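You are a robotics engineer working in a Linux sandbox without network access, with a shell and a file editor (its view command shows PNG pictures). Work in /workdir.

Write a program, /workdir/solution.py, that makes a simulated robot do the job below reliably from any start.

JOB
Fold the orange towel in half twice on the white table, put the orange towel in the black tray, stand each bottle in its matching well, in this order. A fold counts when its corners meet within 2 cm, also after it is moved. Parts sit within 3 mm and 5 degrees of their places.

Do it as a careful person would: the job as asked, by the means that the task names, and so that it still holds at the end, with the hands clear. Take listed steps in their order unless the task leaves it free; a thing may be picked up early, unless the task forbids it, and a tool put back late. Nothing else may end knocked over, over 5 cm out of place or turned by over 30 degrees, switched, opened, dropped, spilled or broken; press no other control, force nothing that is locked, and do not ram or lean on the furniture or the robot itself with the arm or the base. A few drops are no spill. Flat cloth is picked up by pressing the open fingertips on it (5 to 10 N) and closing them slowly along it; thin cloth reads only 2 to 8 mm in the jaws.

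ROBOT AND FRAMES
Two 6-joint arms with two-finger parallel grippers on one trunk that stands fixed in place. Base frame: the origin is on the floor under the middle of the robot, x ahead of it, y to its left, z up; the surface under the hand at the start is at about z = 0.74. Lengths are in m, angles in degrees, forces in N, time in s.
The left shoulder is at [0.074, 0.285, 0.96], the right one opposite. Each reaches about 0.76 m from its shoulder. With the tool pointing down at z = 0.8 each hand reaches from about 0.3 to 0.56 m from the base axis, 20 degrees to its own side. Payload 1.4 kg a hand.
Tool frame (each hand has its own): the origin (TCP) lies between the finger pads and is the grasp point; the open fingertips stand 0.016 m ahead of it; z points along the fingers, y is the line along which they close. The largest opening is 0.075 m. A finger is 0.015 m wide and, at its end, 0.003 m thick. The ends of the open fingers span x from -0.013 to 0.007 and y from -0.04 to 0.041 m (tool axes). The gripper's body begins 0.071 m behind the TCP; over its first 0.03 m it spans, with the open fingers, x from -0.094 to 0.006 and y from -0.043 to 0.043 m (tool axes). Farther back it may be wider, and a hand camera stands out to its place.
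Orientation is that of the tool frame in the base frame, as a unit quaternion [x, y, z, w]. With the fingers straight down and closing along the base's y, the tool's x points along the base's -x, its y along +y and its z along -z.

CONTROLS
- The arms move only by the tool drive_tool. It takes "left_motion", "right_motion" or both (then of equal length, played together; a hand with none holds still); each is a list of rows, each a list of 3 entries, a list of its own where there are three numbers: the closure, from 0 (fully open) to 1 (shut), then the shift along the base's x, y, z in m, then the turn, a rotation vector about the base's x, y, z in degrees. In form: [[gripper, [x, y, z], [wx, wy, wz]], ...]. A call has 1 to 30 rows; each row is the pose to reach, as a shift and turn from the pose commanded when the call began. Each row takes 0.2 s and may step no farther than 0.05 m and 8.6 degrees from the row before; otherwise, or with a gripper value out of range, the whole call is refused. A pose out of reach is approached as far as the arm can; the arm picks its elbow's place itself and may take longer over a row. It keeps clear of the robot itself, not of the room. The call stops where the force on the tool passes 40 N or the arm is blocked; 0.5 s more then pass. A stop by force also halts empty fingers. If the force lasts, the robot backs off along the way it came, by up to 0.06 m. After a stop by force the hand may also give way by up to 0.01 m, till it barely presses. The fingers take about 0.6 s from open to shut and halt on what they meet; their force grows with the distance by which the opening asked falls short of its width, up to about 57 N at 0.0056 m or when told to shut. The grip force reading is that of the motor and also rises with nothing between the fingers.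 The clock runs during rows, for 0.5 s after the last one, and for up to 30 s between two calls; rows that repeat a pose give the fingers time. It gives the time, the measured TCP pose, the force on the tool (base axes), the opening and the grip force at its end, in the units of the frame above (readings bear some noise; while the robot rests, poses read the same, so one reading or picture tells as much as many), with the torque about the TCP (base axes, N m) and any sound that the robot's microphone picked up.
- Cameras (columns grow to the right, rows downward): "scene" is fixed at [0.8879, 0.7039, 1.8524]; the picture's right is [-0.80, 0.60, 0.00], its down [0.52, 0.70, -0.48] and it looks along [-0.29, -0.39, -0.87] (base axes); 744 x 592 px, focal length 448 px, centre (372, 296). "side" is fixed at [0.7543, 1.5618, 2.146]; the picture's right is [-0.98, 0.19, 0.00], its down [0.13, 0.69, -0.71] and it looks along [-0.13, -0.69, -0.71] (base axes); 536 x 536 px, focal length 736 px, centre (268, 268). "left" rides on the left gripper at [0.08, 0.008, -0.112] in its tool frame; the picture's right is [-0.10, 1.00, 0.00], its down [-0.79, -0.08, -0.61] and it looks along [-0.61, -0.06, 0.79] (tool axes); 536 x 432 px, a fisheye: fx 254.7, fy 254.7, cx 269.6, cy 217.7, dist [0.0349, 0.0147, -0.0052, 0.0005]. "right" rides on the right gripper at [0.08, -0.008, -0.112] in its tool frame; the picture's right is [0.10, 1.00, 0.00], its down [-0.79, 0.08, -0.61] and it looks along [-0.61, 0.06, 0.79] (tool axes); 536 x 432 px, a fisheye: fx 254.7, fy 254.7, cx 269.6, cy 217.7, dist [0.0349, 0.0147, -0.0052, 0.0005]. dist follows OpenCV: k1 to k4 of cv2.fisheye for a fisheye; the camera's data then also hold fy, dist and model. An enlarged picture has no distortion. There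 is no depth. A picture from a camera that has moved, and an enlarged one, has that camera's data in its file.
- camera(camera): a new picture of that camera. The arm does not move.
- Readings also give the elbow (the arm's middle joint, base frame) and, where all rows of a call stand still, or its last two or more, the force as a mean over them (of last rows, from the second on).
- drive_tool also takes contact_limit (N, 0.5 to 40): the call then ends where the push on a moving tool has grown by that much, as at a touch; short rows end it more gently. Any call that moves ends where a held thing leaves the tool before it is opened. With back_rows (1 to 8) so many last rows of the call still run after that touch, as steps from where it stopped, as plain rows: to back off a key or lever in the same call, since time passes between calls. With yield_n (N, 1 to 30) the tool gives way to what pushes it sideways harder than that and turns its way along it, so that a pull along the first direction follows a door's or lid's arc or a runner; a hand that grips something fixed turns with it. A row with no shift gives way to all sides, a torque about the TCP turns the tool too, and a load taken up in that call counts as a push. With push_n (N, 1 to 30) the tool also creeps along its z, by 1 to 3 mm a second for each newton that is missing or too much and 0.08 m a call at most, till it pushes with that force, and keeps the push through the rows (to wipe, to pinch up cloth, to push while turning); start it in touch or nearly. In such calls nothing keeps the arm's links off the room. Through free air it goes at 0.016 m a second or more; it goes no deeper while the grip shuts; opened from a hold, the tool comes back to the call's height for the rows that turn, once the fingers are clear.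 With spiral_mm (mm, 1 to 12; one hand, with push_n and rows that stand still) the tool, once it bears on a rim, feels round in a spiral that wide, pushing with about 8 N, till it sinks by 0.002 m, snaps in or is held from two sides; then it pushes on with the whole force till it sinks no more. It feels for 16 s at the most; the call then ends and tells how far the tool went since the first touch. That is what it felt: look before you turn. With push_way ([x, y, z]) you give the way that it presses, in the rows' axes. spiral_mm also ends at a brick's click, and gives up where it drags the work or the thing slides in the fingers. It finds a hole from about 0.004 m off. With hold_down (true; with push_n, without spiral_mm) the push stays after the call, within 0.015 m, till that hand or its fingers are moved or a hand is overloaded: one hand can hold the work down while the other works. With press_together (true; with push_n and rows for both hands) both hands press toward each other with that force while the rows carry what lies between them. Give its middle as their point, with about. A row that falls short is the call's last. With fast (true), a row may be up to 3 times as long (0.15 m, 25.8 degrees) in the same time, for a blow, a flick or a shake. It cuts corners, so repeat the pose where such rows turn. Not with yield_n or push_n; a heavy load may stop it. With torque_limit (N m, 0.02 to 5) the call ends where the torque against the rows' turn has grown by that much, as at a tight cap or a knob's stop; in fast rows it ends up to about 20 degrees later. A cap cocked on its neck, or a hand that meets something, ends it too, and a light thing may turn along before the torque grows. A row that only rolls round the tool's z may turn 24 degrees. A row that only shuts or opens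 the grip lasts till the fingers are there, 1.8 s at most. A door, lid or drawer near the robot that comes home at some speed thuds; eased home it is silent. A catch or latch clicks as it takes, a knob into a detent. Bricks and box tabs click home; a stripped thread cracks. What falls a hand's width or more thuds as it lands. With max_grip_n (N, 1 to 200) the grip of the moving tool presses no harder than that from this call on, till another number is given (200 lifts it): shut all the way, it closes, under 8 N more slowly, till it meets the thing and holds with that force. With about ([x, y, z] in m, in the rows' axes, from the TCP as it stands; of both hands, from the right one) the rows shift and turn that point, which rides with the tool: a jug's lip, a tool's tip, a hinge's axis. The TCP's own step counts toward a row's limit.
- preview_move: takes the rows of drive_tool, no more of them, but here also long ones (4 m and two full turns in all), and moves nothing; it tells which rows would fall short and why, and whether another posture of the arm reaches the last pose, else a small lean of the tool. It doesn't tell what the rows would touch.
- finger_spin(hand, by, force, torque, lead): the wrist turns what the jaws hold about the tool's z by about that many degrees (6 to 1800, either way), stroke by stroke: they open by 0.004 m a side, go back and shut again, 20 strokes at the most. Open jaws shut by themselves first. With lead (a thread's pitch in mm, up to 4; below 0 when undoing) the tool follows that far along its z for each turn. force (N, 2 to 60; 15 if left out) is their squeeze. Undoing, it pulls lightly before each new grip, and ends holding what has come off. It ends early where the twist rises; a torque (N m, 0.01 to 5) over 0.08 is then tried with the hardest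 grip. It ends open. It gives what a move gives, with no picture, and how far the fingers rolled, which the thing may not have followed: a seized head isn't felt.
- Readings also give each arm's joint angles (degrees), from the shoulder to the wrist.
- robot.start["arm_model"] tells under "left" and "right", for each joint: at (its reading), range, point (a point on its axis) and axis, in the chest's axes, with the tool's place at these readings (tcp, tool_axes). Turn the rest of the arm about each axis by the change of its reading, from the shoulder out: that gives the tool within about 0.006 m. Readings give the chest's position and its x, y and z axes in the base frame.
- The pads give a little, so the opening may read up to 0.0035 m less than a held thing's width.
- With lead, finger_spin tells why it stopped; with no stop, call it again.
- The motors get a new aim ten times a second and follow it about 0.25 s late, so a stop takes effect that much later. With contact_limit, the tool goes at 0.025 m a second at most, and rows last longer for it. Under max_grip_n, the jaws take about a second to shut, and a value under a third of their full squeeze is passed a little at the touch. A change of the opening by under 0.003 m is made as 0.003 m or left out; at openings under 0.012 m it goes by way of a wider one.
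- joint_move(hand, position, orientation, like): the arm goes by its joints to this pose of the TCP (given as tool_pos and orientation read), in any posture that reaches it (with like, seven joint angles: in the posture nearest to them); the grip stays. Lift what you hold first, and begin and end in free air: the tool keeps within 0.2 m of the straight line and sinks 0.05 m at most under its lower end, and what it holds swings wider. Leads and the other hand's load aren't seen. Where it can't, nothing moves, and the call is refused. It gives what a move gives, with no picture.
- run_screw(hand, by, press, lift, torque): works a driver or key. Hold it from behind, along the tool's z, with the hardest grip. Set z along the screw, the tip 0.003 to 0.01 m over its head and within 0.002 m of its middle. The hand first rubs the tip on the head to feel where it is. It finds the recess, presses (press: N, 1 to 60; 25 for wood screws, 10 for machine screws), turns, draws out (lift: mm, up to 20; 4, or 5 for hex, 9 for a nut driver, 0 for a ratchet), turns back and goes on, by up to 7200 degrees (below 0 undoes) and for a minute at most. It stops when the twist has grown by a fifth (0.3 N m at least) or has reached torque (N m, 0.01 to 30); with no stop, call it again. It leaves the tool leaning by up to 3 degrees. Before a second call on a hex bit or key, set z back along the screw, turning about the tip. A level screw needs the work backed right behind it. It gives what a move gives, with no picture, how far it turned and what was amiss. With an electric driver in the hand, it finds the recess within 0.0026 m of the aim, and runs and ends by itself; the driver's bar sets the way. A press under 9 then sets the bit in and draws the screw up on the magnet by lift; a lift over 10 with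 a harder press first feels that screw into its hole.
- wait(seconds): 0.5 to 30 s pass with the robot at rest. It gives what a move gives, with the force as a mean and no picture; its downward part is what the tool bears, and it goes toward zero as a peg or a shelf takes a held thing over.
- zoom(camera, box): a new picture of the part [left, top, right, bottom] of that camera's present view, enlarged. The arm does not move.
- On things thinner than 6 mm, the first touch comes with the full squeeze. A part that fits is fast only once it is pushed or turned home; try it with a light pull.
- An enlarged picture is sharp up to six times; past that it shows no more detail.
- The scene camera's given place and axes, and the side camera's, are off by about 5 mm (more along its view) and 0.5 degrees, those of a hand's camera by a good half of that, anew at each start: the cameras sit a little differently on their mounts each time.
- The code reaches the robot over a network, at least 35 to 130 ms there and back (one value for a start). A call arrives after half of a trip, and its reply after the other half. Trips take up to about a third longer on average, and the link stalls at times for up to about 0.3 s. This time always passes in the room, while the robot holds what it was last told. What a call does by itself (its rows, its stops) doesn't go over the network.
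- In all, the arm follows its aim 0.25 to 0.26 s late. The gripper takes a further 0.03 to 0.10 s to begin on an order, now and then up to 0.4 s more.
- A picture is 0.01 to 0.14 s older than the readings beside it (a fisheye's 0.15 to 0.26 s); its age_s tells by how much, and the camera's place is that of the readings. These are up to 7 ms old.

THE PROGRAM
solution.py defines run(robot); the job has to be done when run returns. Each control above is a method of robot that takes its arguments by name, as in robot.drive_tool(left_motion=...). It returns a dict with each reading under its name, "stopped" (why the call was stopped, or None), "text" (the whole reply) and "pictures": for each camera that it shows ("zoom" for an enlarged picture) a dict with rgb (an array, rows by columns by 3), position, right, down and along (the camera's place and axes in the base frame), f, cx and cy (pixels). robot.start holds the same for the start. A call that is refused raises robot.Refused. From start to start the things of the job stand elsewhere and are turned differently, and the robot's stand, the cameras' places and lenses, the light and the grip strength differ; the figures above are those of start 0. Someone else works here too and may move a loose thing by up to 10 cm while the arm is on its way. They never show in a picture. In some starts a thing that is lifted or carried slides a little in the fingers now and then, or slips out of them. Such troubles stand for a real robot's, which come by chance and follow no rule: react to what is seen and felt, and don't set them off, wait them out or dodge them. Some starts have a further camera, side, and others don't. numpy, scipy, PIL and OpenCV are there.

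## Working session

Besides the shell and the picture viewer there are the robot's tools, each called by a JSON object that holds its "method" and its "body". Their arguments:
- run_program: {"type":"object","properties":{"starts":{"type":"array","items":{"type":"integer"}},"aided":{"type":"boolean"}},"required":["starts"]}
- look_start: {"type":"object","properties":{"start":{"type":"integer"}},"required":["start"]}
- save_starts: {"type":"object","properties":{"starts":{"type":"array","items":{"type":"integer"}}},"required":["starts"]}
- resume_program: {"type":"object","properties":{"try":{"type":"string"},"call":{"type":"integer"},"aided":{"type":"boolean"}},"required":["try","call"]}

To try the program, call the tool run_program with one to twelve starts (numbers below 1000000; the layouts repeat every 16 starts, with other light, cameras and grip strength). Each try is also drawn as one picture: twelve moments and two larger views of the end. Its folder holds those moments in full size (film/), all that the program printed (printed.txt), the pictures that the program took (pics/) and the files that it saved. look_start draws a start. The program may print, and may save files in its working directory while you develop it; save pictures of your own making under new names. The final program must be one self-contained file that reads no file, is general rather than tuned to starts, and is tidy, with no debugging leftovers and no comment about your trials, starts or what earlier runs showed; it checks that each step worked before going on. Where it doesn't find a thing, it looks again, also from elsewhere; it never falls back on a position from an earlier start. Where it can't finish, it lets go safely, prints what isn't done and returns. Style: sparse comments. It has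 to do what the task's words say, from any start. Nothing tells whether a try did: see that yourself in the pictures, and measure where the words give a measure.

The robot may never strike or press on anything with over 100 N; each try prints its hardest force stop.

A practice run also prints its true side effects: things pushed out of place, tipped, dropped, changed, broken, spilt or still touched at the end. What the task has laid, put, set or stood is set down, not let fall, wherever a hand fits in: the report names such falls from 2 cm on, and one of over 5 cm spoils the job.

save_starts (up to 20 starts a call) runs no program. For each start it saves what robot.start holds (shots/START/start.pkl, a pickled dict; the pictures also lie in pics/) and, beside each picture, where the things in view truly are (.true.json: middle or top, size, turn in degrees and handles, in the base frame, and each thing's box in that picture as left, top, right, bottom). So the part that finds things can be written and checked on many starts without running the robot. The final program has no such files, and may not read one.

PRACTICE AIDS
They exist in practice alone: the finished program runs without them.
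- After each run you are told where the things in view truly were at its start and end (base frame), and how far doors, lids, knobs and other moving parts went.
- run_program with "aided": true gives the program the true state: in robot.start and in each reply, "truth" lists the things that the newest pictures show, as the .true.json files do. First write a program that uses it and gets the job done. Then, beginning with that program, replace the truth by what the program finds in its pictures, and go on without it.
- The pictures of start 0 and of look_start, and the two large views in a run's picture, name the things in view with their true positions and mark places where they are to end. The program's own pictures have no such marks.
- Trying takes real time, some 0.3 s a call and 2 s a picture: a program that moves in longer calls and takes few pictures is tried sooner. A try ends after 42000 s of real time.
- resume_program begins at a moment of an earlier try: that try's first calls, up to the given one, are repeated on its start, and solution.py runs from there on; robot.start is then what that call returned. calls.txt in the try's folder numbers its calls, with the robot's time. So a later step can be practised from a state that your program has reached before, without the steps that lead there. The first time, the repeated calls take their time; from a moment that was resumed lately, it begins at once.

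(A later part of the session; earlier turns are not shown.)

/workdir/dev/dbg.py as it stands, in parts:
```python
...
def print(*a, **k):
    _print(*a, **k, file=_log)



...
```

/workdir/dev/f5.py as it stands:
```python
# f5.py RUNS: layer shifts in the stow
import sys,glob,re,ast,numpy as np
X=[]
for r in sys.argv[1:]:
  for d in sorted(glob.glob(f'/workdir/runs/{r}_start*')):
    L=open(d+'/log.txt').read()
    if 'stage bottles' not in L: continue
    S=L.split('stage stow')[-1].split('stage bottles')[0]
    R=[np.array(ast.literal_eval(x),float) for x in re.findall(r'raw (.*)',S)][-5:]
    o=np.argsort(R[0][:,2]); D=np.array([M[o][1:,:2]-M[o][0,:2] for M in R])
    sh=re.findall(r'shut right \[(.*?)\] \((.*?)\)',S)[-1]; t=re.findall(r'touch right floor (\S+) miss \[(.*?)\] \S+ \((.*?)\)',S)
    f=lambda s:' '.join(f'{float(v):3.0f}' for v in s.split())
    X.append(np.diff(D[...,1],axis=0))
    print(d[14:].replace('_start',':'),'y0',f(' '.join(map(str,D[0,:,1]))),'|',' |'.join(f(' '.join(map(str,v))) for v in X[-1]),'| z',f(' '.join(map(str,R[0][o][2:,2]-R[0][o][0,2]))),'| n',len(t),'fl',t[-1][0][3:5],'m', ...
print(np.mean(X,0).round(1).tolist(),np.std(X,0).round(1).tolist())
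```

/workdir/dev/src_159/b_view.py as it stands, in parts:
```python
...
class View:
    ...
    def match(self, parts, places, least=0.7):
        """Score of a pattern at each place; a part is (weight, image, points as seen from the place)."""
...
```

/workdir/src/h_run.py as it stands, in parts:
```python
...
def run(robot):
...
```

```bash
cd /workdir && cat src/d_arm.py; cat dev/s_np.py; cat dev/all.sh
```

```text
class Kinematics:
    """Closed-form reach of one arm, with lengths taken from the arm model."""

    def __init__(self, model, chest):
        p, axes = np.array(model['point']), np.array(model['axis'])
        self.base, self.height = p[0][:2] + chest[:2], p[1][2] + chest[2]
        self.offset = dist(p[1][:2], p[0][:2])
        self.upper, self.fore = dist(p[3], p[1]), dist(p[4], p[3])
        self.kink = model['at'][3] - math.degrees(math.acos(unit(p[3] - p[1]) @ unit(p[4] - p[3])))
        centre = p[6] + axes[6] * ((p[5] - p[6]) @ axes[6])
        self.wrist = dist(centre, p[4])
        self.centre = np.array(model['tool_axes']) @ (centre - np.array(model['tcp']))

    def angles(self, pos, rot):
        """The six joints' angles for a pose, in radians, and how far the arm could still stretch."""
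        w = pos + rot @ self.centre
        slew = math.atan2(w[1] - self.base[1], w[0] - self.base[0])
        c, s = math.cos(slew), math.sin(slew)
        x, y, z = (np.array([[c, s, 0], [-s, c, 0], [0, 0, 1]]) @ rot).T
        pitch = math.atan2(z[0], z[2]) % (2 * math.pi)
        out = math.hypot(w[0] - self.base[0], w[1] - self.base[1]) - self.offset - self.wrist * math.sin(pitch)
        up = w[2] - self.height - self.wrist * math.cos(pitch)
        span = math.hypot(out, up)
        bend = math.acos(max(-1, min(1, (span ** 2 - self.upper ** 2 - self.fore ** 2) / (2 * self.upper * self.fore))))
        shoulder = math.atan2(out, up) - math.atan2(self.fore * math.sin(bend), self.upper + self.fore * math.cos(bend))
        roll = -math.atan2(*(v[0] * math.cos(pitch) - v[2] * math.sin(pitch) for v in (y, x)))
        side = -math.atan2(z[1], math.hypot(z[0], z[2]))
        return np.array([slew, shoulder, bend, pitch - shoulder - bend, side, roll]), self.upper + self.fore - span

    def pose(self, angles):
        links, slopes = np.array([self.upper, self.fore, self.wrist]), np.cumsum(angles[1:4])
        slew = cv2.Rodrigues(UP * angles[0])[0]
        rot = slew
        for axis in ([0, slopes[2], 0.0], [angles[4], 0, 0.0], [0.0, 0, angles[5]]):
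            rot = rot @ cv2.Rodrigues(np.array(axis))[0]
        w = slew @ [self.offset + links @ np.sin(slopes), 0, self.height + links @ np.cos(slopes)]
        return w + [*self.base, 0] - rot @ self.centre, rot

    def offset_pose(self, pos, rot, offsets):
        """The pose that results when the joints stand off by so much."""
        angles = self.angles(pos, rot)[0]
        moved, turned = self.pose(angles + offsets)
        return pos + moved - self.pose(angles)[0], turned

    def margin(self, pos, rot, offsets, most_roll):
        """Room left to the nearest limit, in degrees or, for the stretch, millimetres."""
        angles, stretch = self.angles(pos, rot)
        slew, shoulder, bend, wrist, side, roll = np.degrees(angles - offsets)
        return min(1000 * stretch, 170 - bend - self.kink, 88 - abs(wrist - self.kink), 88 - abs(side), most_roll - abs(roll),
                   118 - shoulder, shoulder + 60, 120 - abs(slew))


def between(a, b, t):
    """A pose between two; the hand turns about the vertical the way that faces away from the robot."""
    first, last = (Rot.from_matrix(pose[1] @ DOWN_POSE).as_euler('YXZ') for pose in (a, b))
    if angle(a[1], b[1]) < 60:
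        rot = Rot.from_rotvec(Rot.from_matrix(b[1] @ a[1].T).as_rotvec() * t).as_matrix() @ a[1]
    else:
        rot = Rot.from_euler('YXZ', first + (last - first) * t).as_matrix() @ DOWN_POSE
    return a[0] + (b[0] - a[0]) * t, rot


class Arm:
    """One arm: keeps the commanded pose, turns paths into rows and looks through the hand's camera."""

    def __init__(self, rig, hand):
        self.rig, self.hand = rig, hand
        start = rig.robot.start
        self.kin = Kinematics(start['arm_model'][hand], np.array(start['chest position']))
        self.white, self.floor = balance(start['pictures'][hand]['rgb']), TABLE
        self.offsets, self.mount, self.calibrated = np.zeros(6), np.zeros(3), 0.8
        self.aim, self.aim_rot, self.grip = self.pos, self.rot, closure(self.width)

    def true(self, pos, rot, sign=1):
        """A pose as read with the joints' offsets taken out or, with sign -1, the other way round."""
        return self.kin.offset_pose(pos, rot, sign * self.offsets)

    def correct(self, offsets):
        aim = self.true(self.aim, self.aim_rot, -1)
        self.offsets = offsets
        self.aim, self.aim_rot = self.true(*aim)

    def margin(self, pos, rot, most_roll=124):
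        return self.kin.margin(pos, rot, self.offsets, most_roll)

    @property
    def read(self):
        last = self.rig.last
        return np.array(last[self.hand + '_tool_pos'], float), Rot.from_quat(last[self.hand + '_orientation']).as_matrix()

    @property
    def pos(self):
        return self.true(*self.read)[0]

    @property
    def rot(self):
        return self.true(*self.read)[1]

    @property
    def width(self):
        return float(self.rig.last[self.hand + '_width'])

    @property
    def force(self):
        return np.array(self.rig.last[self.hand + '_contact_force'], float)

    @property
    def tips(self):
        return self.pos + self.rot @ TIPS

    @property
    def lowest(self):
        return self.tips[2] - np.abs(self.rot[2, :2]) @ [TIP_HALF, self.width / 2]

    def radial(self, point):
        return heading(point[:2] - self.kin.base)

    def eased(self, point, rot, need=16, about=TIPS):
        """The pose that puts a point of the tool here, leaned and rolled no more than the reach asks for."""
        best = (-1e9, None)
        for deg in sorted(range(-30, 80, 2), key=abs):
            lean = leaning(self.radial(point), deg) @ rot
            roll = math.degrees(self.kin.angles(point - lean @ about, lean)[0][5] - self.offsets[5])
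            lean = lean @ turn(UP, np.clip(roll, -116, 116) - roll)
            pos = point - lean @ about
            best = max(best, (self.margin(pos, lean, 134) - 0.02 * abs(deg), (pos, lean)), key=lambda b: b[0])
            if best[0] > need:
                break
        return best[1]

    def steps(self, path, step=0.04, count=None):
        """Poses one row apart along a path of (position, rotation)."""
        poses, a = [], (self.aim, self.aim_rot)
        for b in path:
            n = count or max(1, math.ceil(dist(a[0], b[0]) / step - 1e-6), math.ceil(angle(a[1], b[1]) / 7.4))
            while True:
                leg = [between(a, b, i / n) for i in range(n + 1)]
                if max(angle(u[1], v[1]) for u, v in zip(leg, leg[1:])) <= 7.5:
                    break
                n += 1
            poses, a = poses + leg[1:], b
        return poses

    def rows(self, poses):
        """The rows for these poses; the grip may be a list of closures, of which the last one stays."""
        origin, turned = self.true(self.aim, self.aim_rot, -1)
        grips = np.concatenate([np.atleast_1d(self.grip), np.full(len(poses), np.ravel(self.grip)[-1])])
        self.grip = float(grips[-1])
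        return [[float(grip), (pos - origin).tolist(), Rot.from_matrix(rot @ turned.T).as_rotvec(degrees=True).tolist()]
                for grip, (pos, rot) in zip(grips, (self.true(*pose, -1) for pose in poses))]

    def follow(self, path, step=0.04, **options):
        return self.rig.play({self: self.steps(path, step)}, **options)

    def shift(self, by, step=0.02, **options):
        return self.follow([(self.aim + by, self.aim_rot)], step, **options)

    def nudge(self, by, turned=np.eye(3), rise=0.02):
        """Corrects the pose by coming at it anew from above and from one side, so that the joints' friction always acts alike."""
        aim, rot = self.aim + by, turned @ self.aim_rot
        out = at(aim[:2] - self.kin.base, 0)
        aside = 0.01 * (np.cross(UP, out) - out)
        return self.follow([(aim + UP * rise + aside, rot), (aim + UP * rise * 0.6, rot), (aim, rot)], 0.012)

    def travel(self, pos, rot, width=None):
        """Goes to a pose by way of a height that is clear of all things."""
        if width is not None:
            self.grip = closure(width)
        a, b = (self.aim, self.aim_rot), (pos, rot)
        if dist(a[0][:2], b[0][:2]) > 0.03 or angle(a[1], b[1]) > 25:
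            corners = [a] + [(at(p, max(p[2], TABLE + 0.17 + 0.06 * abs(r[2, 0]))), r) for p, r in (a, b)] + [b]
        else:
            corners = [a, b]
        path = []
        for u, v in zip(corners, corners[1:]):
            n = math.ceil(max(dist(u[0], v[0]) / 0.04, angle(u[1], v[1]) / 6.5) - 1e-3)
            path += [self.eased(*between(u, v, (i + 1) / n), 10, np.zeros(3)) for i in range(n)]
        return self.follow(path[:-1] + [b], 0.044)

    def open(self, width, rows=2, **options):
        self.grip = closure(width)
        return self.rig.play({self: [(self.aim, self.aim_rot)] * rows}, **options)

    def shut_along(self, poses, lead, **options):
        """Shuts the fingers evenly along these poses; they are told to be shut some rows before the last."""
        self.grip = np.minimum(np.linspace(self.grip, 1 + (1 - self.grip) * lead / (len(poses) - lead), len(poses) + 1)[1:], 1)
        return self.rig.play({self: poses}, **options) or self.open(0, 5)

    def look(self):
        self.rig.wait()
        pic = self.rig.robot.camera(camera=self.hand)['pictures'][self.hand]
        view, (pos, rot) = View(pic, self.white), self.read
        view.pos, view.rot = self.pos + self.rot @ ((view.pos - pos) @ rot + self.mount), self.rot @ rot.T @ view.rot
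        if self.width > MAX_OPEN - 0.002 and self.calibrated < 0.92:
            self.calibrate(view)
        hide_hand(view, self.pos, self.rot, self.width)
        hide_plate(view)
        return view

    @staticmethod
    def coverage(points, pos, rot):
        """The share of these points that the camera sees past the fingers from a pose."""
        rays = unit((points - pos) @ rot - CAMERA)
        ahead = np.degrees(np.arctan2(-rays[:, 0], rays[:, 2]))
        return (ramp(ahead, -10, -4) * ramp(ahead, np.where(np.abs(rays[:, 1]) < 0.17, 48, 32), 26) * (np.abs(rays[:, 1]) < 0.7)).mean()

    def overlook(self, points):
        """Looks at these points from where the camera best takes them in."""
        middle, best = points.mean(0), (-1e9, None)
        for back, z, tilt, spin in itertools.product(np.arange(-0.06, 0.31, 0.03), np.arange(0.93, 1.14, 0.025),
                                                     range(0, 46, 5), (0, -30, 30)):
            out = self.radial(middle)
            pos, rot = at(middle[:2] - back * way(out), z), leaning(out, tilt) @ tool_rot(out + spin)
            if pos[0] < 0.2 or self.margin(pos, rot) < 12:
                continue
            eye = pos + rot @ CAMERA - middle
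            slant = math.degrees(math.acos(unit(eye)[2]))
            score = self.coverage(points, pos, rot) - 0.003 * slant - 0.2 * np.linalg.norm(eye) - 0.0003 * abs(spin)
            best = max(best, (score, (pos, rot)), key=lambda b: b[0])
        self.travel(*best[1], MAX_OPEN)
        return self.look()

    def peer(self, point):
        """Looks straight down on a point from close by."""
        self.travel(*self.eased(at(point, TABLE + 0.21), tool_rot(self.radial(point) - 90, -15), about=CAMERA), MAX_OPEN)
        return self.look()

    def vantages(self, points, count):
        """Poses that all have these points in view and differ as much as they can."""
        draws, poses = np.random.default_rng(0).uniform(-1, 1, (3000, 6)), []
        for x, y, z, spin, ahead, aside in draws:
            pos = at(points.mean(0)[:2] + [0.17 * x - 0.05, 0.28 * y], 1.01 + 0.08 * z)
            out = self.radial(pos)
            rot = leaning(out, 20 + 25 * ahead) @ leaning(out + 90, 25 * aside) @ tool_rot(out + 70 * spin)
            if pos[0] > 0.23 and self.margin(pos, rot) > 14:
                poses.append((self.coverage(points, pos, rot), pos, rot))
        poses = [pose[1:] for pose in sorted(poses, key=lambda pose: -pose[0])[:40]]
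        angles = np.array([self.kin.angles(*pose)[0] for pose in poses]) * [1, 1, 1, 1, 1, 0.3]
        chosen = [0]
        while len(chosen) < count:
            chosen.append(np.linalg.norm(angles[:, None] - angles[chosen], axis=-1).min(1).argmax())
        return [poses[i] for i in chosen]

    def calibrate(self, view):
        """Measures how the camera sits on its mount from the outline of the open fingers."""
        corners = np.array([[-0.0179, 0.0228], [0.0029, 0.0043], [0.0026, 0.0014], [-0.0067, 0.0013], [-0.032, 0.0062]])
        edge = np.concatenate([np.linspace(a, b, 4, endpoint=False) for a, b in zip(corners, corners[1:])])
        edge, pos, rot = at(edge + [0, MAX_OPEN / 2], 0.0185), self.pos, self.rot
        x, found = view.fit(lambda x: [(pos + (e + x) @ rot.T, 1) for e in (edge[::-1], edge * [1, -1, 1])], [0.004, 0.004, 0.005])
        if found > self.calibrated:
            self.mount, self.calibrated = self.mount - x, found
            view.pos = view.pos - rot @ x
            LOG('mount', self.hand, 1000 * self.mount, found)

    def park(self):
        side = math.copysign(1, self.kin.base[1])
        self.travel(*self.eased(np.array([0.28, 0.42 * side, 0.98]), tool_rot(20 * side)), MAX_OPEN)


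class Rig:
    """Both arms and the latest readings."""

    def __init__(self, robot):
        self.robot, self.last = robot, robot.start
        self.left, self.right = Arm(self, 'left'), Arm(self, 'right')

    def play(self, plans, **options):
        """Runs poses on one or both arms; tells whether they got there."""
        n = max(len(poses) for poses in plans.values())
        for i in range(0, n, 30):
            parts = {arm: (poses + poses[-1:] * n)[i:min(n, i + 30)] for arm, poses in plans.items()}
            self.last = self.robot.drive_tool(**options, **{arm.hand + '_motion': arm.rows(poses) for arm, poses in parts.items()})
            arrived, short = not self.last['stopped'], 'out of reach' in self.last['text']
            for arm, poses in parts.items():
                arm.aim, arm.aim_rot = poses[-1]
                astray = dist(arm.pos, arm.aim) > (0.012 if short else 0.045) or angle(arm.rot, arm.aim_rot) > (3 if short else 12)
                LOG('call', arm, astray)
                if astray or self.last['stopped']:
                    arm.aim, arm.aim_rot, arrived = arm.pos, arm.rot, False
            if not arrived:
                return False
        return True

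    def together(self, paths, step=0.03, **options):
        """Moves both arms through paths of equally many legs, leg by leg in step."""
        plans, start = {arm: [] for arm in paths}, {arm: (arm.aim, arm.aim_rot) for arm in paths}
        for legs in zip(*paths.values()):
            n = max(len(arm.steps([leg], step)) for arm, leg in zip(paths, legs))
            for arm, leg in zip(paths, legs):
                plans[arm] += arm.steps([leg], count=n)
                arm.aim, arm.aim_rot = leg
        for arm in paths:
            arm.aim, arm.aim_rot = start[arm]
        return self.play(plans, **options)

    def wait(self):
        self.last = self.robot.wait(seconds=0.5)



import glob, re


def earlier(run):
    d = f'/workdir/runs/{run}_start{start_no()}'
    want = {195: 2, 198: 2, 199: 1, 201: 1, 227: 2, 238: 1}[start_no()]
    P = [pickle.load(open(f, 'rb'))['args'] for f in sorted(glob.glob(d + '/peer_*.pkl'), key=lambda f: int(f.split('_')[-1][:-4]))]
    P = [p for p in P if p[2] == want][:2]
    L = open(d + '/log.txt').read().split('] gap')[want - 1]
    return want, P[0][0], P[1][0], P[0][1] + 135, float(re.findall(r'touch right floor (\S+)', L)[-1]), P[0][3]


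def stage(robot):
    rig, tray = resumed(robot)
    _state['most'] = 120
    layers, r, l, across, rig.right.floor, rig.left.floor = earlier(151 if start_no() < 220 else 159)
    left, ahead = rig.left, way(across - 90)
    sign = {rig.right: 1, left: -1}
    holds = dict(zip(sign, HOLDS_BY_LAYERS[layers]))
    tilt = {rig.right: 24, left: 0 if layers == 1 else 28}
    lower = {rig.right: r, left: l} if layers == 1 else {left: l}
    z = left.floor + 2 * LAYER * layers

    def check():
        worst = 0
        for arm in lower:
            view, sides = left.peer(lower[arm]), way([across - 90, across - 90 - 90 * sign[arm]])
            LOG('view', 'peer', view, lower[arm], across - 90 - 45 * sign[arm], layers, left.floor)
            tip = corner_near(view, lower[arm], unit(sides.sum(0)), [z, z], 0.07)
            e = [ledge(view, tip, *pair, z) for pair in (sides, sides[::-1])]
            LOG('gap', 1000 * np.array(e), 1000 * (tip - lower[arm]))
            lower[arm], worst = tip, max(worst, e[0])
        return worst

    check()
    arm = left
    for width in (0.022, 0.028, 0.034):
        C = _state['corners']
        spot = lower[left] + np.array([-0.05, -0.04]) @ way([across - 90, across])
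        rot = tool_rot(across - 90, 10)
        try:
            pinch(arm, Corner(spot, ahead, 0, 180), np.zeros(2), rot, width, None, 1)
        except Setback as e:
            LOG('setback', e)
            let_go(arm)
            LOG('snap', rig, at(spot, 0.77), 0.1)
            continue
        arm.shift(UP * 0.012)
        LOG('snap', rig, at(spot, 0.77), 0.1)
        arm.shift(at(0.03 * ahead, 0))
        LOG('snap', rig, at(spot, 0.77), 0.1)
        let_go(arm)
        check()
        break
cd /workdir; r=$1
for d in runs/${r}_start*; do echo -n "${d#*start}:"; grep -E '\] (shape|pull|stage fold1|gap)' $d/log.txt | awk '$3=="shape"{printf " %d", $4*100} $3=="pull"{if ($5=="hoist") printf "H"; else if ($5=="untuck") printf "U"} $3=="stage"{printf " FOLD"} $3=="gap"{sub(/.*gap /,""); sub(/\].*/,"]"); printf " %s", $0}'; echo; grep -E 'setback|crash|Error|force on|traymoved' $d/log.txt | cut -c1-110 | sed 's/^/     /' | head -8; done
python3 dev/f1.py $r | sed 's/tilt.*| R/R/' | cut -c1-42 | paste - - -; python3 dev/f3.py $r; python3 dev/f5.py $r | cut -c1-82
```

```bash
cd /workdir && bash dev/all.sh 159; cat dev/f3.py | head -50
```

```text
224: 32 66 68 79 83 91 FOLD [ 0.   0.   0.5 10. ] 49 48 [14.   1.5] 26 25
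     [455 p110] crash Traceback (most recent call last):
     TypeError: can't multiply sequence by non-int of type 'numpy.bool'
225: 31 60 66 70 85 85 88U 75 81 88 96 FOLD [0. 0. 0. 6.] 51 49 [10.5  0. ] 27 26
     [416 p99] setback the green bottle is not between the fingers
     [433 p104] setback the green bottle is not between the fingers
     [447 p108] setback the green bottle is not between the fingers
     [623 p147] crash Traceback (most recent call last):
     TypeError: can't multiply sequence by non-int of type 'numpy.bool'
226: 29 58 85 93 90 94U 80 84 97 FOLD [ 0.   0.   0.  16.5] 51 51 [ 3.5 15. ] 26 26 27
     [529 p124] crash Traceback (most recent call last):
     TypeError: can't multiply sequence by non-int of type 'numpy.bool'
227: 31 60 76 83 95 FOLD [ 1.5  0.   2.  13. ] 51 48 [31.5  0. ] [32.5  0. ] [30.5  0. ] 25 25
     [305 p78] setback the white bottle is not where it was
     [475 p117] crash Traceback (most recent call last):
     TypeError: can't multiply sequence by non-int of type 'numpy.bool'
230: 33 75 89 93 FOLD [1. 0. 0. 9.] 51 48 [8.  4.5] 26 25
     [423 p108] crash Traceback (most recent call last):
     TypeError: can't multiply sequence by non-int of type 'numpy.bool'
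231: 30 31 52 72 94 FOLD [11.   0.   0.5 12. ] 49 49 [11.5  1.5] 25 26
     [46 p14] setback the towel is not where it was
     [436 p108] crash Traceback (most recent call last):
     TypeError: can't multiply sequence by non-int of type 'numpy.bool'
232: 37 59 74 81 78 88U 69 67 67 72 93 94 94 91 90 93 93 FOLD [ 0.5  0.   0.  11. ] 51 49 [17.   5.5] 26 26
     [631 p139] setback the yellow bottle is not where it was
     [704 p156] crash Traceback (most recent call last):
     TypeError: can't multiply sequence by non-int of type 'numpy.bool'
233: 32 64 75 88 92 90 87U 56 56 55 57 59 53 60 55 58 81 81 93 92 89 90 94 94 92 92 FOLD [ 0.5  0.   0.5 12. ] 51 48 [9.5 7. ] 25 26
     [876 p183] crash Traceback (most recent call last):
     TypeError: can't multiply sequence by non-int of type 'numpy.bool'
234: 35 36 36 54 50 93 92 FOLD [0.5 0.  0.5 5. ] 50 49 [15.  0.] 27 27 27
     [46 p14] setback the towel is not where it was
     [59 p17] setback the towel is not where it was
     [458 p111] crash Traceback (most recent call last):
     TypeError: can't multiply sequence by non-int of type 'numpy.bool'
236: 35 81 91 94 FOLD [ 1.5  0.   0.  13.5] 49 48 [7.5 0. ] 26 25
     [453 p112] crash Traceback (most recent call last):
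     TypeError: can't multiply sequence by non-int of type 'numpy.bool'
238: 30 56 67 81 88 FOLD [ 1.   0.  10.   9.5] 49 48 [21.  0.] [22.5  0. ] [22.5  0. ] 27 27
     [476 p114] crash Traceback (most recent call last):
     TypeError: can't multiply sequence by non-int of type 'numpy.bool'
239: 31 75 90 95 FOLD [7. 0. 0. 9.] 50 48 [9.5 2. ] 26 25 25
     [570 p140] crash Traceback (most recent call last):
     TypeError: can't multiply sequence by non-int of type 'numpy.bool'
159:224 R   -1  -11   3  L    5  -13  12 z	159:225 R   -3   -6   7  L   -2   -9  13 z	159:226 R    2  -11  11  L   24  -20   4 z
159:227 R   -1   -3  15  L   -3  -15  10 z	159:230 R   -1   -7  10  L    3  -12  12 z	159:231 R   -8   -3   6  L    1  -13   7 z
159:232 R   -2   -9   9  L    4  -10  11 z	159:233 R    1  -10  10  L    3  -17  12 z	159:234 R    2   -5  11  L   -2   -7  11 z
159:236 R   -1   -7   9  L   -2  -16  13 z	159:238 R    1   -6  12  L  -10  -11   9 z	159:239 R   -6   -5  10  L    3  -11  10 z
159:239   9 |   7, -5   8, -5  -0, -6 | 185 195 0.94 ; 184 188 0.95 ; 184 187 0.95 | end 13
159:231  11 |   6, -7   2, -4  -5, -4 | 187 188 0.94 ; 186 189 0.94 | end 11
159:236  12 |   8, -1  11, -4   5,  5 | 186 189 0.94 ; 185 189 0.93 | end 14
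159:233  14 |  11,  0   7, -1   4,-11 | 186 187 0.94 ; 186 189 0.95 | end 11
159:230  14 |   8,  1   7, -4  -2, -9 | 184 193 0.94 ; 185 189 0.93 | end 12
159:224  14 |   9, -5  14, -3  -1, -3 | 183 198 0.94 ; 183 191 0.94 | end 18
159:232  15 |   9, -2  13, -4  -1, -7 | 192 194 0.92 ; 187 195 0.92 | end 14
159:225  16 |   6, -3   2,  1  -9,  1 | 187 193 0.96 ; 186 188 0.95 | end 18
159:234  17 |   6,  3  11, -3  -1,  9 | 192 196 0.93 ; 190 194 0.94 ; 189 193 0.95 | end 15
159:238  27 |   5,  4  17,-11   3, 12 | 191 196 0.93 ; 193 197 0.92 | end 27
159:226  33 |  11,  4  28,  4  26,-20 | 188 194 0.93 ; 190 196 0.92 ; 189 198 0.92 | end 28
159:227  36 |   2,  1  -3,  1 -34,  3 | 184 187 0.95 ; 187 190 0.92 | end 28
mean [ 7.7 -1.1 10.9 -3.   1.6 -3. ] sd [2.1 3.5 6.9 3.7 8.5 8.9]
159:224 y0   9  12  -2 |   0   0  -2 | -1   1   3 | -3  -4  -8 | -1   0   0 | z  1
159:225 y0   5   1 -12 |   0  -1  -3 | -1   1   2 | -5  -2  -3 |  1   0   0 | z  1
159:226 y0 -27 -17  -2 |  -1   0  -4 |  2   2  -3 | -1   0   1 | -1  -1  -1 | z   
159:227 y0   1  -4 -36 |   1  -1   0 | -1  -2  11 | -3   1  -4 |  1   0   1 | z  1
159:230 y0   9   7  -4 |  -1   0  -1 |  0   2   2 |  0   1   0 |  0   0   1 | z  1
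159:231 y0   7   2  -7 |   0   1  -2 | -4  -2   1 | -4  -4  -2 |  0  -1   0 | z  1
159:232 y0   7  12  -3 |   0   0  -1 |  0  -2   3 | -1   2   1 | -1  -1   0 | z  1
159:233 y0  11   7   5 |   0  -1  -4 | -5  -3   3 | -1  -1 -10 | -1   0   0 | z  1
159:234 y0   4   9  -5 |   0   0  -3 |  1  -1   5 | -4  -2   3 | -1  -1  -3 | z  1
159:236 y0   8  10   1 |   0   0  -3 | -1   1   5 | -1   1  -1 |  0   0   1 | z  1
159:238 y0   4  18   0 |   0  -1  -2 | -2  -5   3 | -2   0  -7 | -1  -1   0 | z  1
159:239 y0   7   7  -3 |   0   0  -4 | -3  -2   0 | -4  -3  -4 |  0   0   0 | z  1
[[-0.1, -0.2, -2.4], [-1.2, -0.8, 2.9], [-2.4, -0.9, -2.8], [-0.3, -0.4, -0.1]] [[
# f3.py RUNS: outline measures after fold 2 against the true layer offsets
import sys,glob,re,ast,numpy as np
rows=[]
for r in sys.argv[1:]:
  for d in sorted(glob.glob(f'/workdir/runs/{r}_start*'),key=lambda d:int(d.split('start')[-1])):
    L=open(d+'/log.txt').read()
    for part in L.split('stage take2')[1:]:
      if 'stage stow' not in part: continue
      raws=lambda s:[np.array(ast.literal_eval(x),float) for x in re.findall(r'raw (.*)',s)]
      pre=raws(L[:L.index(part)])[-1]; S=part.split('stage stow')[1].split('stage bottles')[0]; R=raws(S)
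      if not R: continue
      far=np.argsort(-pre[:,0]); f=far[:2][np.argsort(pre[far[:2],2])]; n=far[2:][np.argsort(-pre[far[2:],2])]; o=[*f,*n]
      h=re.findall(r'oblong \((\S+) (\S+)\) (\S+) (\S+)',S)
      a=np.radians(float(h[0][3])-90); u=np.array([[np.cos(a),np.sin(a)],[-np.sin(a),np.cos(a)]])
      A=(R[0][o][1:,:2]-R[0][o[0],:2])@u.T
      sp=lambda M:max(np.linalg.norm(p[:2]-q[:2]) for p in M for q in M)
      rows.append((sp(R[0]),f"{d[14:].replace('_start',':'):8} {sp(R[0]):2.0f} | "+' '.join(f'{x:3.0f},{y:3.0f}' for x,y in A)+' | '+' ; '.join(f'{float(x[0])*1000:.0f} {float(x[1])*1000:.0f} {float(x[2]):.2f}' for x in h[:3])+f' | end {sp(R[-1]):.0f}',A))
for r in sorted(rows,key=lambda r:r[0]): print(r[1])
X=np.array([r[2] for r in rows if r[0]<35]); print('mean',X.mean(0).round(1).ravel(),'sd',X.std(0).round(1).ravel())
```

```bash
cd /workdir && cat dev/dbg2.py; ls runs/159_start227 | head -50; grep -n "left the tool" -r runs/15[19]_start*/log.txt runs/14[567]_start*/log.txt | cut -c1-260 | head -20
```

```text
import os, pickle, traceback
np.set_printoptions(precision=4, suppress=True, linewidth=200)
_log = open('log.txt', 'a', buffering=1)
_state = {'t': 0, 'calls': 0, 'pic': 0, 'marks': []}


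def rig_force(arm):
    return arm.rig.last[arm.hand + '_contact_force']


def stack(C):
    M = (1000 * C).round().astype(int)
    print('   raw', M.tolist(), file=_log)
    if max(dist(p, q) for p in C for q in C) > 0.3 and np.ptp(C[:, 0]) > np.ptp(C[:, 1]):
        M = M[np.argsort(M[:, 0])]
        return [v.tolist() for pair in (M[:2], M[2:]) for pair in [pair[np.argsort(pair[:, 2])]] for v in (pair[0], pair[1] - pair[0])]
    if max(dist(p, q) for p in C for q in C) < 0.1:
        M = M[_state.get('order', np.argsort(M[:, 2]))]
        return ('ALL', round(1000 * max(dist(p[:2], q[:2]) for p in C for q in C)), M[0].tolist(), (M[1:] - M[0]).tolist())
    M = M[np.argsort(M[:, 1])]
    out = []
    for pair in (M[:2], M[2:]):
        pair = pair[np.argsort(pair[:, 2])]
        out += [pair[0].tolist(), (pair[1] - pair[0]).tolist()]
    return out


NAMES = {'green': 'wax', 'yellow': 'compound', 'blue': 'sealant', 'red': 'polish', 'white': 'glaze'}


def true_of(name):
    return next((t for t in _state.get('all', []) if t['name'] == name and 'centre' in t), None)


def _fmt(a):
    if isinstance(a, Bottle):
        t = true_of(NAMES[a.colour] + ' bottle')
        return f'foot {_fmt(1000 * a.foot)} err {t and _fmt(1000 * (a.point(a.height / 2) - t["centre"]))}'
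    if isinstance(a, (float, np.floating)):
        return f'{a:.4f}'
    if isinstance(a, np.ndarray) and a.size and np.abs(a).max() > 1.5:
        return str(a.round(1))
    if isinstance(a, (list, tuple)):
        return '(' + ' '.join(_fmt(b) for b in a) + ')'
    return str(a)


def LOG(tag, *a):
    if tag == 'call':
        arm, astray = a
        known = ('time', 'left_', 'right_', 'chest', 'left joints', 'right joints', 'stops so far')
        ex = ' | '.join(l for l in arm.rig.last['text'].split('\n') if not l.startswith(known))
        if not (ex or astray):
            return
        a = (arm.hand, 'astray' if astray else '', 1000 * (arm.pos - arm.aim), round(angle(arm.rot, arm.aim_rot), 1), ex[:160])
    if tag in ('shape', 'pull'):
        _state['marks'].append((_state['pic'], tag, (a[0].rim, a[0].hidden, [tuple(c) for c in a[0].corners]) if tag == 'shape' else (a[0][1], tuple(a[0][2]), a[0][3])))
        pickle.dump(_state['marks'], open('marks.pkl', 'wb'))
        a = (a[0].area / SIDE ** 2, a[0].hidden.mean(), _state.get('towel')) if tag == 'shape' else (a[0][0], a[0][1], a[0][2].tip, a[0][2].clean, a[0][3])
    if tag == 'view':
        return keep_view(a[0], [a[1]], args=a[2:])
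    if tag == 'gap' and _state.get('corners') is not None:
        a = (*a, stack(_state['corners']))
    if tag == 'order':
        if _state.get('corners') is not None:
            _state['order'] = np.argsort(_state['corners'][:, 2])
        return
    if tag == 'keep':
        rig, tray = a
        pickle.dump(({x.hand: (x.offsets, x.mount) for x in (rig.left, rig.right)}, vars(tray)), open(f'/workdir/dev/starts/{start_no()}_cal.pkl', 'wb'))
        return
    if tag == 'hang' and not _state.get('hang'):
        return
    if tag in ('snap', 'hang'):
        tag = 'snap'
        if not _state.get('aided'):
            return
        rig, P, half = a
        if 'scene' not in _state:
            _state['scene'] = View(rig.robot.start['pictures']['scene'], 255.0)
        v = _state['scene']
        c, h = v.project(P), half * v.f / ((P - v.pos) @ v.rot[:, 2])
        H, W = v.rgb.shape[:2]
        rig.robot.zoom(camera='scene', box=[int(max(0, c[0] - h * W / H)), int(max(0, c[1] - h)), int(min(W, c[0] + h * W / H)), int(min(H, c[1] + h))])
        C = _state.get('corners')
        a = () if C is None else stack(C)
    if tag == 'stub':
        arm, out = a
        seen = tip_near(arm.look(), arm.tips[:2], out, arm.tips[2] + 0.003, 0.04)
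        C = _state['corners']
        a = (arm.hand, None if seen is None else 1000 * (seen - arm.tips[:2]), 1000 * (C[np.linalg.norm(C - arm.tips, axis=1).argmin()] - arm.tips))
    if tag == 'side':
        if not _state.get('close'):
            return
        a[0].robot.zoom(camera='left', box=[90, 10, 450, 300])
        tag, a = 'snap', stack(_state['corners'])
    if tag == 'landed':
        if not _state.get('close'):
            return
        for arm in (a[0].left, a[0].right)[:3 - len(a)]:
            arm.look([150, 110, 390, 303])
        a = [round(arm.lowest - arm.floor, 4) for arm in (a[0].left, a[0].right)]
    if tag == 'sight':
        b, t = true_of(NAMES[a[-1]] + ' bottle'), true_of('black tray')
        if b and t:
            well = np.array(t['centre']) + turn(UP, t['yaw'] + 90) @ [(a[-2] - 2) * WELL_PITCH, WELL_ROW, 0.015]
            a = (*a[:-2], 'true', 1000 * (well - at(b['centre'], b['foot_top_z'][0])), b['tilt'])
    if tag == 'placed':
        b, t = true_of(NAMES[a[1]] + ' bottle'), true_of('black tray')
        a = (a[1], b and (b['centre'], b['tilt']), t and (t['centre'], t['yaw']))
    if tag == 'truth':
        a = (*a, _state.get('towel'))
    print(f"[{_state['calls']} p{_state['pic']}]", tag, *map(_fmt, a), file=_log)


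class Proxy:
    def __init__(self, robot):
        self._r, self.Refused = robot, robot.Refused
        self.start = robot.start
        _state['aided'] = 'truth' in self.start
        if self.start['time'] > 0.1:
            self.start.update(robot.wait(seconds=0.5))
            _state['aided'] = True
            self.start.update(pickle.load(open(f'/workdir/dev/starts/{start_no()}.pkl', 'rb')))
        else:
            os.makedirs('/workdir/dev/starts', exist_ok=True)
            pickle.dump({k: self.start[k] for k in ('arm_model', 'pictures')}, open(f'/workdir/dev/starts/{start_no()}.pkl', 'wb'))

    def __getattr__(self, name):
        def call(**k):
            assert _state['calls'] < _state.get('most', 1100), 'too many calls'
            r = getattr(self._r, name)(**k)
            _state['calls'] += 1
            _state['t'] = r.get('time', _state['t'])
            if name in ('camera', 'zoom'):
                _state['pic'] += 1
                _state['all'] = r.get('truth', [])
                for t in r.get('truth', []):
                    if t['name'] == 'black tray' and 'centre' in t:
                        if dist(t['centre'], _state.setdefault('tray', t['centre'])) > 0.0015:
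                            LOG('traymoved', 1000 * (np.array(t['centre']) - _state['tray']))
                            _state['tray'] = t['centre']
                    if t['name'] == 'orange towel' and 'own_corners' in t:
                        _state['corners'] = np.array(t['own_corners'])
                        _state['towel'] = (1000 * _state['corners'][:, :2]).round().astype(int).tolist(), t['lies_open']
            return r
        return call


def start_no():
    return int(os.getcwd().split('start')[-1].split('_')[0])


def resumed(robot):
    rig = Rig(robot)
    arms, tray = pickle.load(open(f'/workdir/dev/starts/{start_no()}_cal.pkl', 'rb'))
    for arm in (rig.left, rig.right):
        arm.offsets, arm.mount = arms[arm.hand]
        arm.aim, arm.aim_rot = arm.pos, arm.rot
    t = Tray(tray['middle'], 0)
    vars(t).update(tray)
    return rig, t


_run = run


def run(robot):
    try:
        globals().get('stage', _run)(Proxy(robot))
        LOG('end', _state['t'])
    except Exception:
        LOG('crash', traceback.format_exc())


def cached(robot):
    if robot.start['time'] < 0.1 and not os.path.exists(f'/workdir/dev/starts/{start_no()}_cal.pkl'):
        rig = Rig(robot)
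        return rig, true_arms(rig)
    rig, tray = resumed(robot)
    if robot.start['time'] < 0.1:
        rig.left.park()
        rig.right.park()
    return rig, tray


def keep_view(name, views, **more):
    pickle.dump(dict(views=[(v.pos, v.rot, v.f, v.c, v.k, v.rgb.astype(np.float16), v.clear) for v in views], corners=_state.get('corners'), **more), open(f'{name}_{_state["pic"]}.pkl', 'wb'))
calls.txt
film
film.png
log.txt
marks.pkl
peer_38.pkl
peer_39.pkl
peer_58.pkl
peer_59.pkl
peer_60.pkl
pics
printed.txt
solution.py
runs/151_start193/log.txt:130:[368 p66] call left  [ 4.4  5.8 19.6] 1.6000 stopped in row 8 (left hand): the held thing left the tool; the commanded pose is now the measured one
runs/151_start197/log.txt:26:[76 p19] call left  [-2.6  1.7  9.8] 0.9000 stopped in row 3 (left hand): the held thing left the tool; the commanded pose is now the measured one
runs/151_start198/log.txt:119:[297 p71] call left  [ 2.6 -5.7 14.4] 1.7000 stopped in row 8 (left hand): the held thing left the tool; the commanded pose is now the measured one
runs/151_start198/log.txt:132:[340 p79] call left  [-0.4  2.9 19.1] 0.8000 stopped in row 5 (left hand): the held thing left the tool; the commanded pose is now the measured one
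runs/151_start198/log.txt:151:[401 p90] call left  [0.3 1.  8.4] 0.7000 stopped in row 2 (left hand): the held thing left the tool; the commanded pose is now the measured one
runs/151_start198/log.txt:158:[420 p93] call left  [-1.6 -1.3 18.9] 1.2000 stopped in row 8 (left hand): the held thing left the tool; the commanded pose is now the measured one
runs/151_start198/log.txt:165:[439 p96] call left  [ 2.9 -4.2 10.2] 0.9000 stopped in row 7 (left hand): the held thing left the tool; the commanded pose is now the measured one
runs/151_start198/log.txt:208:[576 p121] call left  [-2.8  0.5  8.4] 1.1000 stopped in row 6 (left hand): the held thing left the tool; the commanded pose is now the measured one
runs/151_start198/log.txt:340:[993 p194] call left  [ 0.9  4.1 16.2] 0.3000 stopped in row 7 (left hand): the held thing left the tool; the commanded pose is now the measured one
runs/151_start201/log.txt:291:[879 p163] call left  [11.3 -2.9 25.1] 4.0000 stopped in row 7 (left hand): the held thing left the tool; the commanded pose is now the measured one
runs/151_start203/log.txt:109:[268 p64] call left  [ 9.8 -6.7 -5.1] 10.4000 stopped in row 2 (left hand): the held thing left the tool; the commanded pose is now the measured one
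runs/151_start207/log.txt:40:[122 p27] call right  [12.4 18.9 27.2] 5.2000 stopped in row 9 (right hand): the held thing left the tool; the commanded pose is now the measured one
runs/151_start208/log.txt:235:[432 p108] call right astray [-205.2 -284.1  -12.2] 97.1000 stopped in row 5 (right hand): the held thing left the tool; the commanded pose is now the measured one
runs/151_start210/log.txt:19:[49 p14] call left  [13.4 -1.8 21.7] 3.7000 stopped in row 6 (left hand): the held thing left the tool; the commanded pose is now the measured one
runs/151_start210/log.txt:317:[904 p180] call left  [ 0.9  1.2 12.8] 0.6000 stopped in row 6 (left hand): the held thing left the tool; the commanded pose is now the measured one
runs/151_start210/log.txt:336:[964 p190] call left  [ 2.9  2.5 16.5] 0.6000 stopped in row 9 (left hand): the held thing left the tool; the commanded pose is now the measured one
runs/151_start210/log.txt:361:[1040 p202] call left  [ 1.2  0.8 12.6] 0.3000 stopped in row 8 (left hand): the held thing left the tool; the commanded pose is now the measured one
runs/151_start216/log.txt:26:[68 p17] call left  [-2.6 -0.5 16. ] 1.0000 stopped in row 8 (left hand): the held thing left the tool; the commanded pose is now the measured one
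runs/151_start216/log.txt:52:[145 p30] call left  [ 9.8  2.1 19.4] 1.5000 stopped in row 8 (left hand): the held thing left the tool; the commanded pose is now the measured one
runs/151_start216/log.txt:90:[260 p51] call left  [14.9  4.2 20.4] 3.9000 stopped in row 9 (left hand): the held thing left the tool; the commanded pose is now the measured one
```

```bash
cd /workdir && grep -n "shut_along" src/*.py; cat > dev/f9.py <<'EOF'
import subprocess,sys,re
runs=sys.argv[1:]
a=subprocess.run(['python3','dev/f1.py',*runs],capture_output=True,text=True).stdout
b=subprocess.run(['python3','dev/f3.py',*runs],capture_output=True,text=True).stdout
A={}
for l in a.split('\n'):
    m=re.match(r'(\d+:\d+).*\| R\s+(\S+)\s+(\S+)\s+\S+\s+L\s+(\S+)\s+(\S+)',l)
    if m: A[m[1]]=[float(x) for x in m.groups()[1:]]
rows=[]
for l in b.split('\n'):
    m=re.match(r'(\d+:\d+)\s+(\d+) \|([^|]*)\|.*end (\d+)',l)
    if m and m[1] in A:
        v=[float(x) for x in re.findall(r'-?\d+',m[3])]
        f=A[m[1]]
        rows.append((f[2],f'{m[1]:8} R {f[0]:3.0f} {f[1]:3.0f} L {f[2]:3.0f} {f[3]:3.0f} | a {v[0]:3.0f} {v[1]:3.0f} b {v[2]:3.0f} {v[3]:3.0f} c {v[4]:3.0f} {v[5]:3.0f} | b-c {v[2]-v[4]:3.0f} {v[3]-v[5]:3.0f} | {m[2]} end {m[4]}'))
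for r in sorted(rows): print(r[1])
EOF
python3 dev/f9.py 145 146 151 159
```

```text
src/d_arm.py:184:    def shut_along(self, poses, lead, **options):
src/e_cloth.py:203:    shut = arm.shut_along([pose(aim, deep - drop * ramp(row, 0.5, 10)) for row in range(1, 14)], 3, max_grip_n=40)
151:199  R -57 -18 L -64 -14 | a   6 -62 b -18 -55 c -39  13 | b-c  21 -68 | 88 end 78
145:165  R  -4  -5 L -13 -11 | a   8  -4 b   7 -10 c   3  -3 | b-c   4  -7 | 12 end 14
159:238  R   1  -6 L -10 -11 | a   5   4 b  17 -11 c   3  12 | b-c  14 -23 | 27 end 27
146:175  R  -4  -2 L  -7 -12 | a   2  -4 b   7  -8 c   1   3 | b-c   6 -11 | 13 end 18
145:168  R   4   2 L  -5  -9 | a   0   9 b  24  -4 c  -0   7 | b-c  24 -11 | 27 end 27
146:174  R   1  -2 L  -4 -13 | a   3   2 b  13  -7 c   7   3 | b-c   6 -10 | 15 end 18
145:164  R  -2  -9 L  -3 -16 | a   8  -1 b   8  -4 c   0   1 | b-c   8  -5 | 9 end 11
159:227  R  -1  -3 L  -3 -15 | a   2   1 b  -3   1 c -34   3 | b-c  31  -2 | 36 end 28
145:163  R   1  -6 L  -2 -11 | a   5   2 b   8   3 c  -7  -4 | b-c  15   7 | 17 end 14
146:179  R   0  -7 L  -2 -14 | a   7   1 b   7   0 c  -0   5 | b-c   7  -5 | 9 end 11
151:216  R   1  -4 L  -2  -7 | a   4   4 b  11  -6 c  -0   5 | b-c  11 -11 | 16 end 15
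159:225  R  -3  -6 L  -2  -9 | a   6  -3 b   2   1 c  -9   1 | b-c  11   0 | 16 end 18
159:234  R   2  -5 L  -2  -7 | a   6   3 b  11  -3 c  -1   9 | b-c  12 -12 | 17 end 15
159:236  R  -1  -7 L  -2 -16 | a   8  -1 b  11  -4 c   5   5 | b-c   6  -9 | 12 end 14
146:184  R   1  -2 L  -1  -6 | a   2   1 b  10  -9 c  -4  -2 | b-c  14  -7 | 15 end 15
151:195  R  -2  -8 L   0 -15 | a   7  -2 b   4  -1 c -19  -2 | b-c  23   1 | 26 end 23
145:162  R  -1  -2 L   1 -10 | a   2   2 b   8  -2 c  -4   5 | b-c  12  -7 | 14 end 14
159:231  R  -8  -3 L   1 -13 | a   6  -7 b   2  -4 c  -5  -4 | b-c   7   0 | 11 end 11
146:178  R   2  -1 L   2  -8 | a   2   5 b  16  -0 c   7   3 | b-c   9  -3 | 16 end 13
146:180  R  -3  -6 L   2 -13 | a   8  -4 b   4   1 c   2  -2 | b-c   2   3 | 9 end 16
146:181  R  -1  -7 L   2 -16 | a   9  -1 b  11  -5 c   7 -10 | b-c   4   5 | 12 end 14
151:197  R  -1  -9 L   2 -16 | a   9   1 b  12  -5 c   5 -11 | b-c   7   6 | 13 end 13
151:207  R -10  -3 L   2 -10 | a   4  -7 b  -1   0 c  -9   2 | b-c   8  -2 | 15 end 23
145:160  R  -4  -3 L   3 -15 | a   5  -4 b   2   2 c  -4  -2 | b-c   6   4 | 10 end 15
145:166  R  -2  -5 L   3 -12 | a   7  -0 b  10  -2 c   4  -4 | b-c   6   2 | 10 end 13
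145:169  R  -2  -7 L   3 -12 | a   8   3 b   8  -0 c   1  -4 | b-c   7   4 | 9 end 12
145:170  R  -1   1 L   3 -11 | a   1  -0 b   9 -10 c  -1  -5 | b-c  10  -5 | 14 end 13
146:172  R   3   3 L   3 -11 | a   1   3 b   7   5 c  -2   6 | b-c   9  -1 | 9 end 14
146:173  R  -4  -9 L   3 -16 | a  10  -4 b  17  -1 c   8 -11 | b-c   9  10 | 17 end 15
159:230  R  -1  -7 L   3 -12 | a   8   1 b   7  -4 c  -2  -9 | b-c   9   5 | 14 end 12
159:233  R   1 -10 L   3 -17 | a  11   0 b   7  -1 c   4 -11 | b-c   3  10 | 14 end 11
159:239  R  -6  -5 L   3 -11 | a   7  -5 b   8  -5 c  -0  -6 | b-c   8   1 | 9 end 13
145:167  R  -5   0 L   4 -13 | a   4  -5 b   2   1 c  -3   1 | b-c   5   0 | 9 end 8
145:171  R -10  -5 L   4 -17 | a   6 -10 b   6  -3 c  -0  -8 | b-c   6   5 | 12 end 10
146:186  R  -7  -9 L   4 -17 | a  10  -7 b  13 -12 c   6  -7 | b-c   7  -5 | 17 end 16
151:196  R   1  -6 L   4 -18 | a   7  -0 b   9  -4 c   2  -7 | b-c   7   3 | 10 end 13
151:203  R   3  -5 L   4  -9 | a   5   4 b  11  -2 c  -3   6 | b-c  14  -8 | 16 end 15
159:232  R  -2  -9 L   4 -10 | a   9  -2 b  13  -4 c  -1  -7 | b-c  14   3 | 15 end 14
159:224  R  -1 -11 L   5 -13 | a   9  -5 b  14  -3 c  -1  -3 | b-c  15   0 | 14 end 18
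146:176  R   4 -15 L   6 -16 | a  12   3 b  31  -4 c  21  -9 | b-c  10   5 | 31 end 31
146:177  R  -7 -15 L  10 -18 | a  14  -8 b  17   1 c  10 -11 | b-c   7  12 | 17 end 16
151:208  R  -2 -11 L  10 -18 | a  13  -5 b  18  -8 c  11 -17 | b-c   7   9 | 21 end 18
151:193  R  -2 -12 L  12 -15 | a  12  -4 b  23  -0 c  10 -12 | b-c  13  12 | 23 end 18
145:161  R  -2 -10 L  18 -21 | a  11  -4 b  14   2 c   9 -19 | b-c   5  21 | 21 end 18
159:226  R   2 -11 L  24 -20 | a  11   4 b  28   4 c  26 -20 | b-c   2  24 | 33 end 28
```

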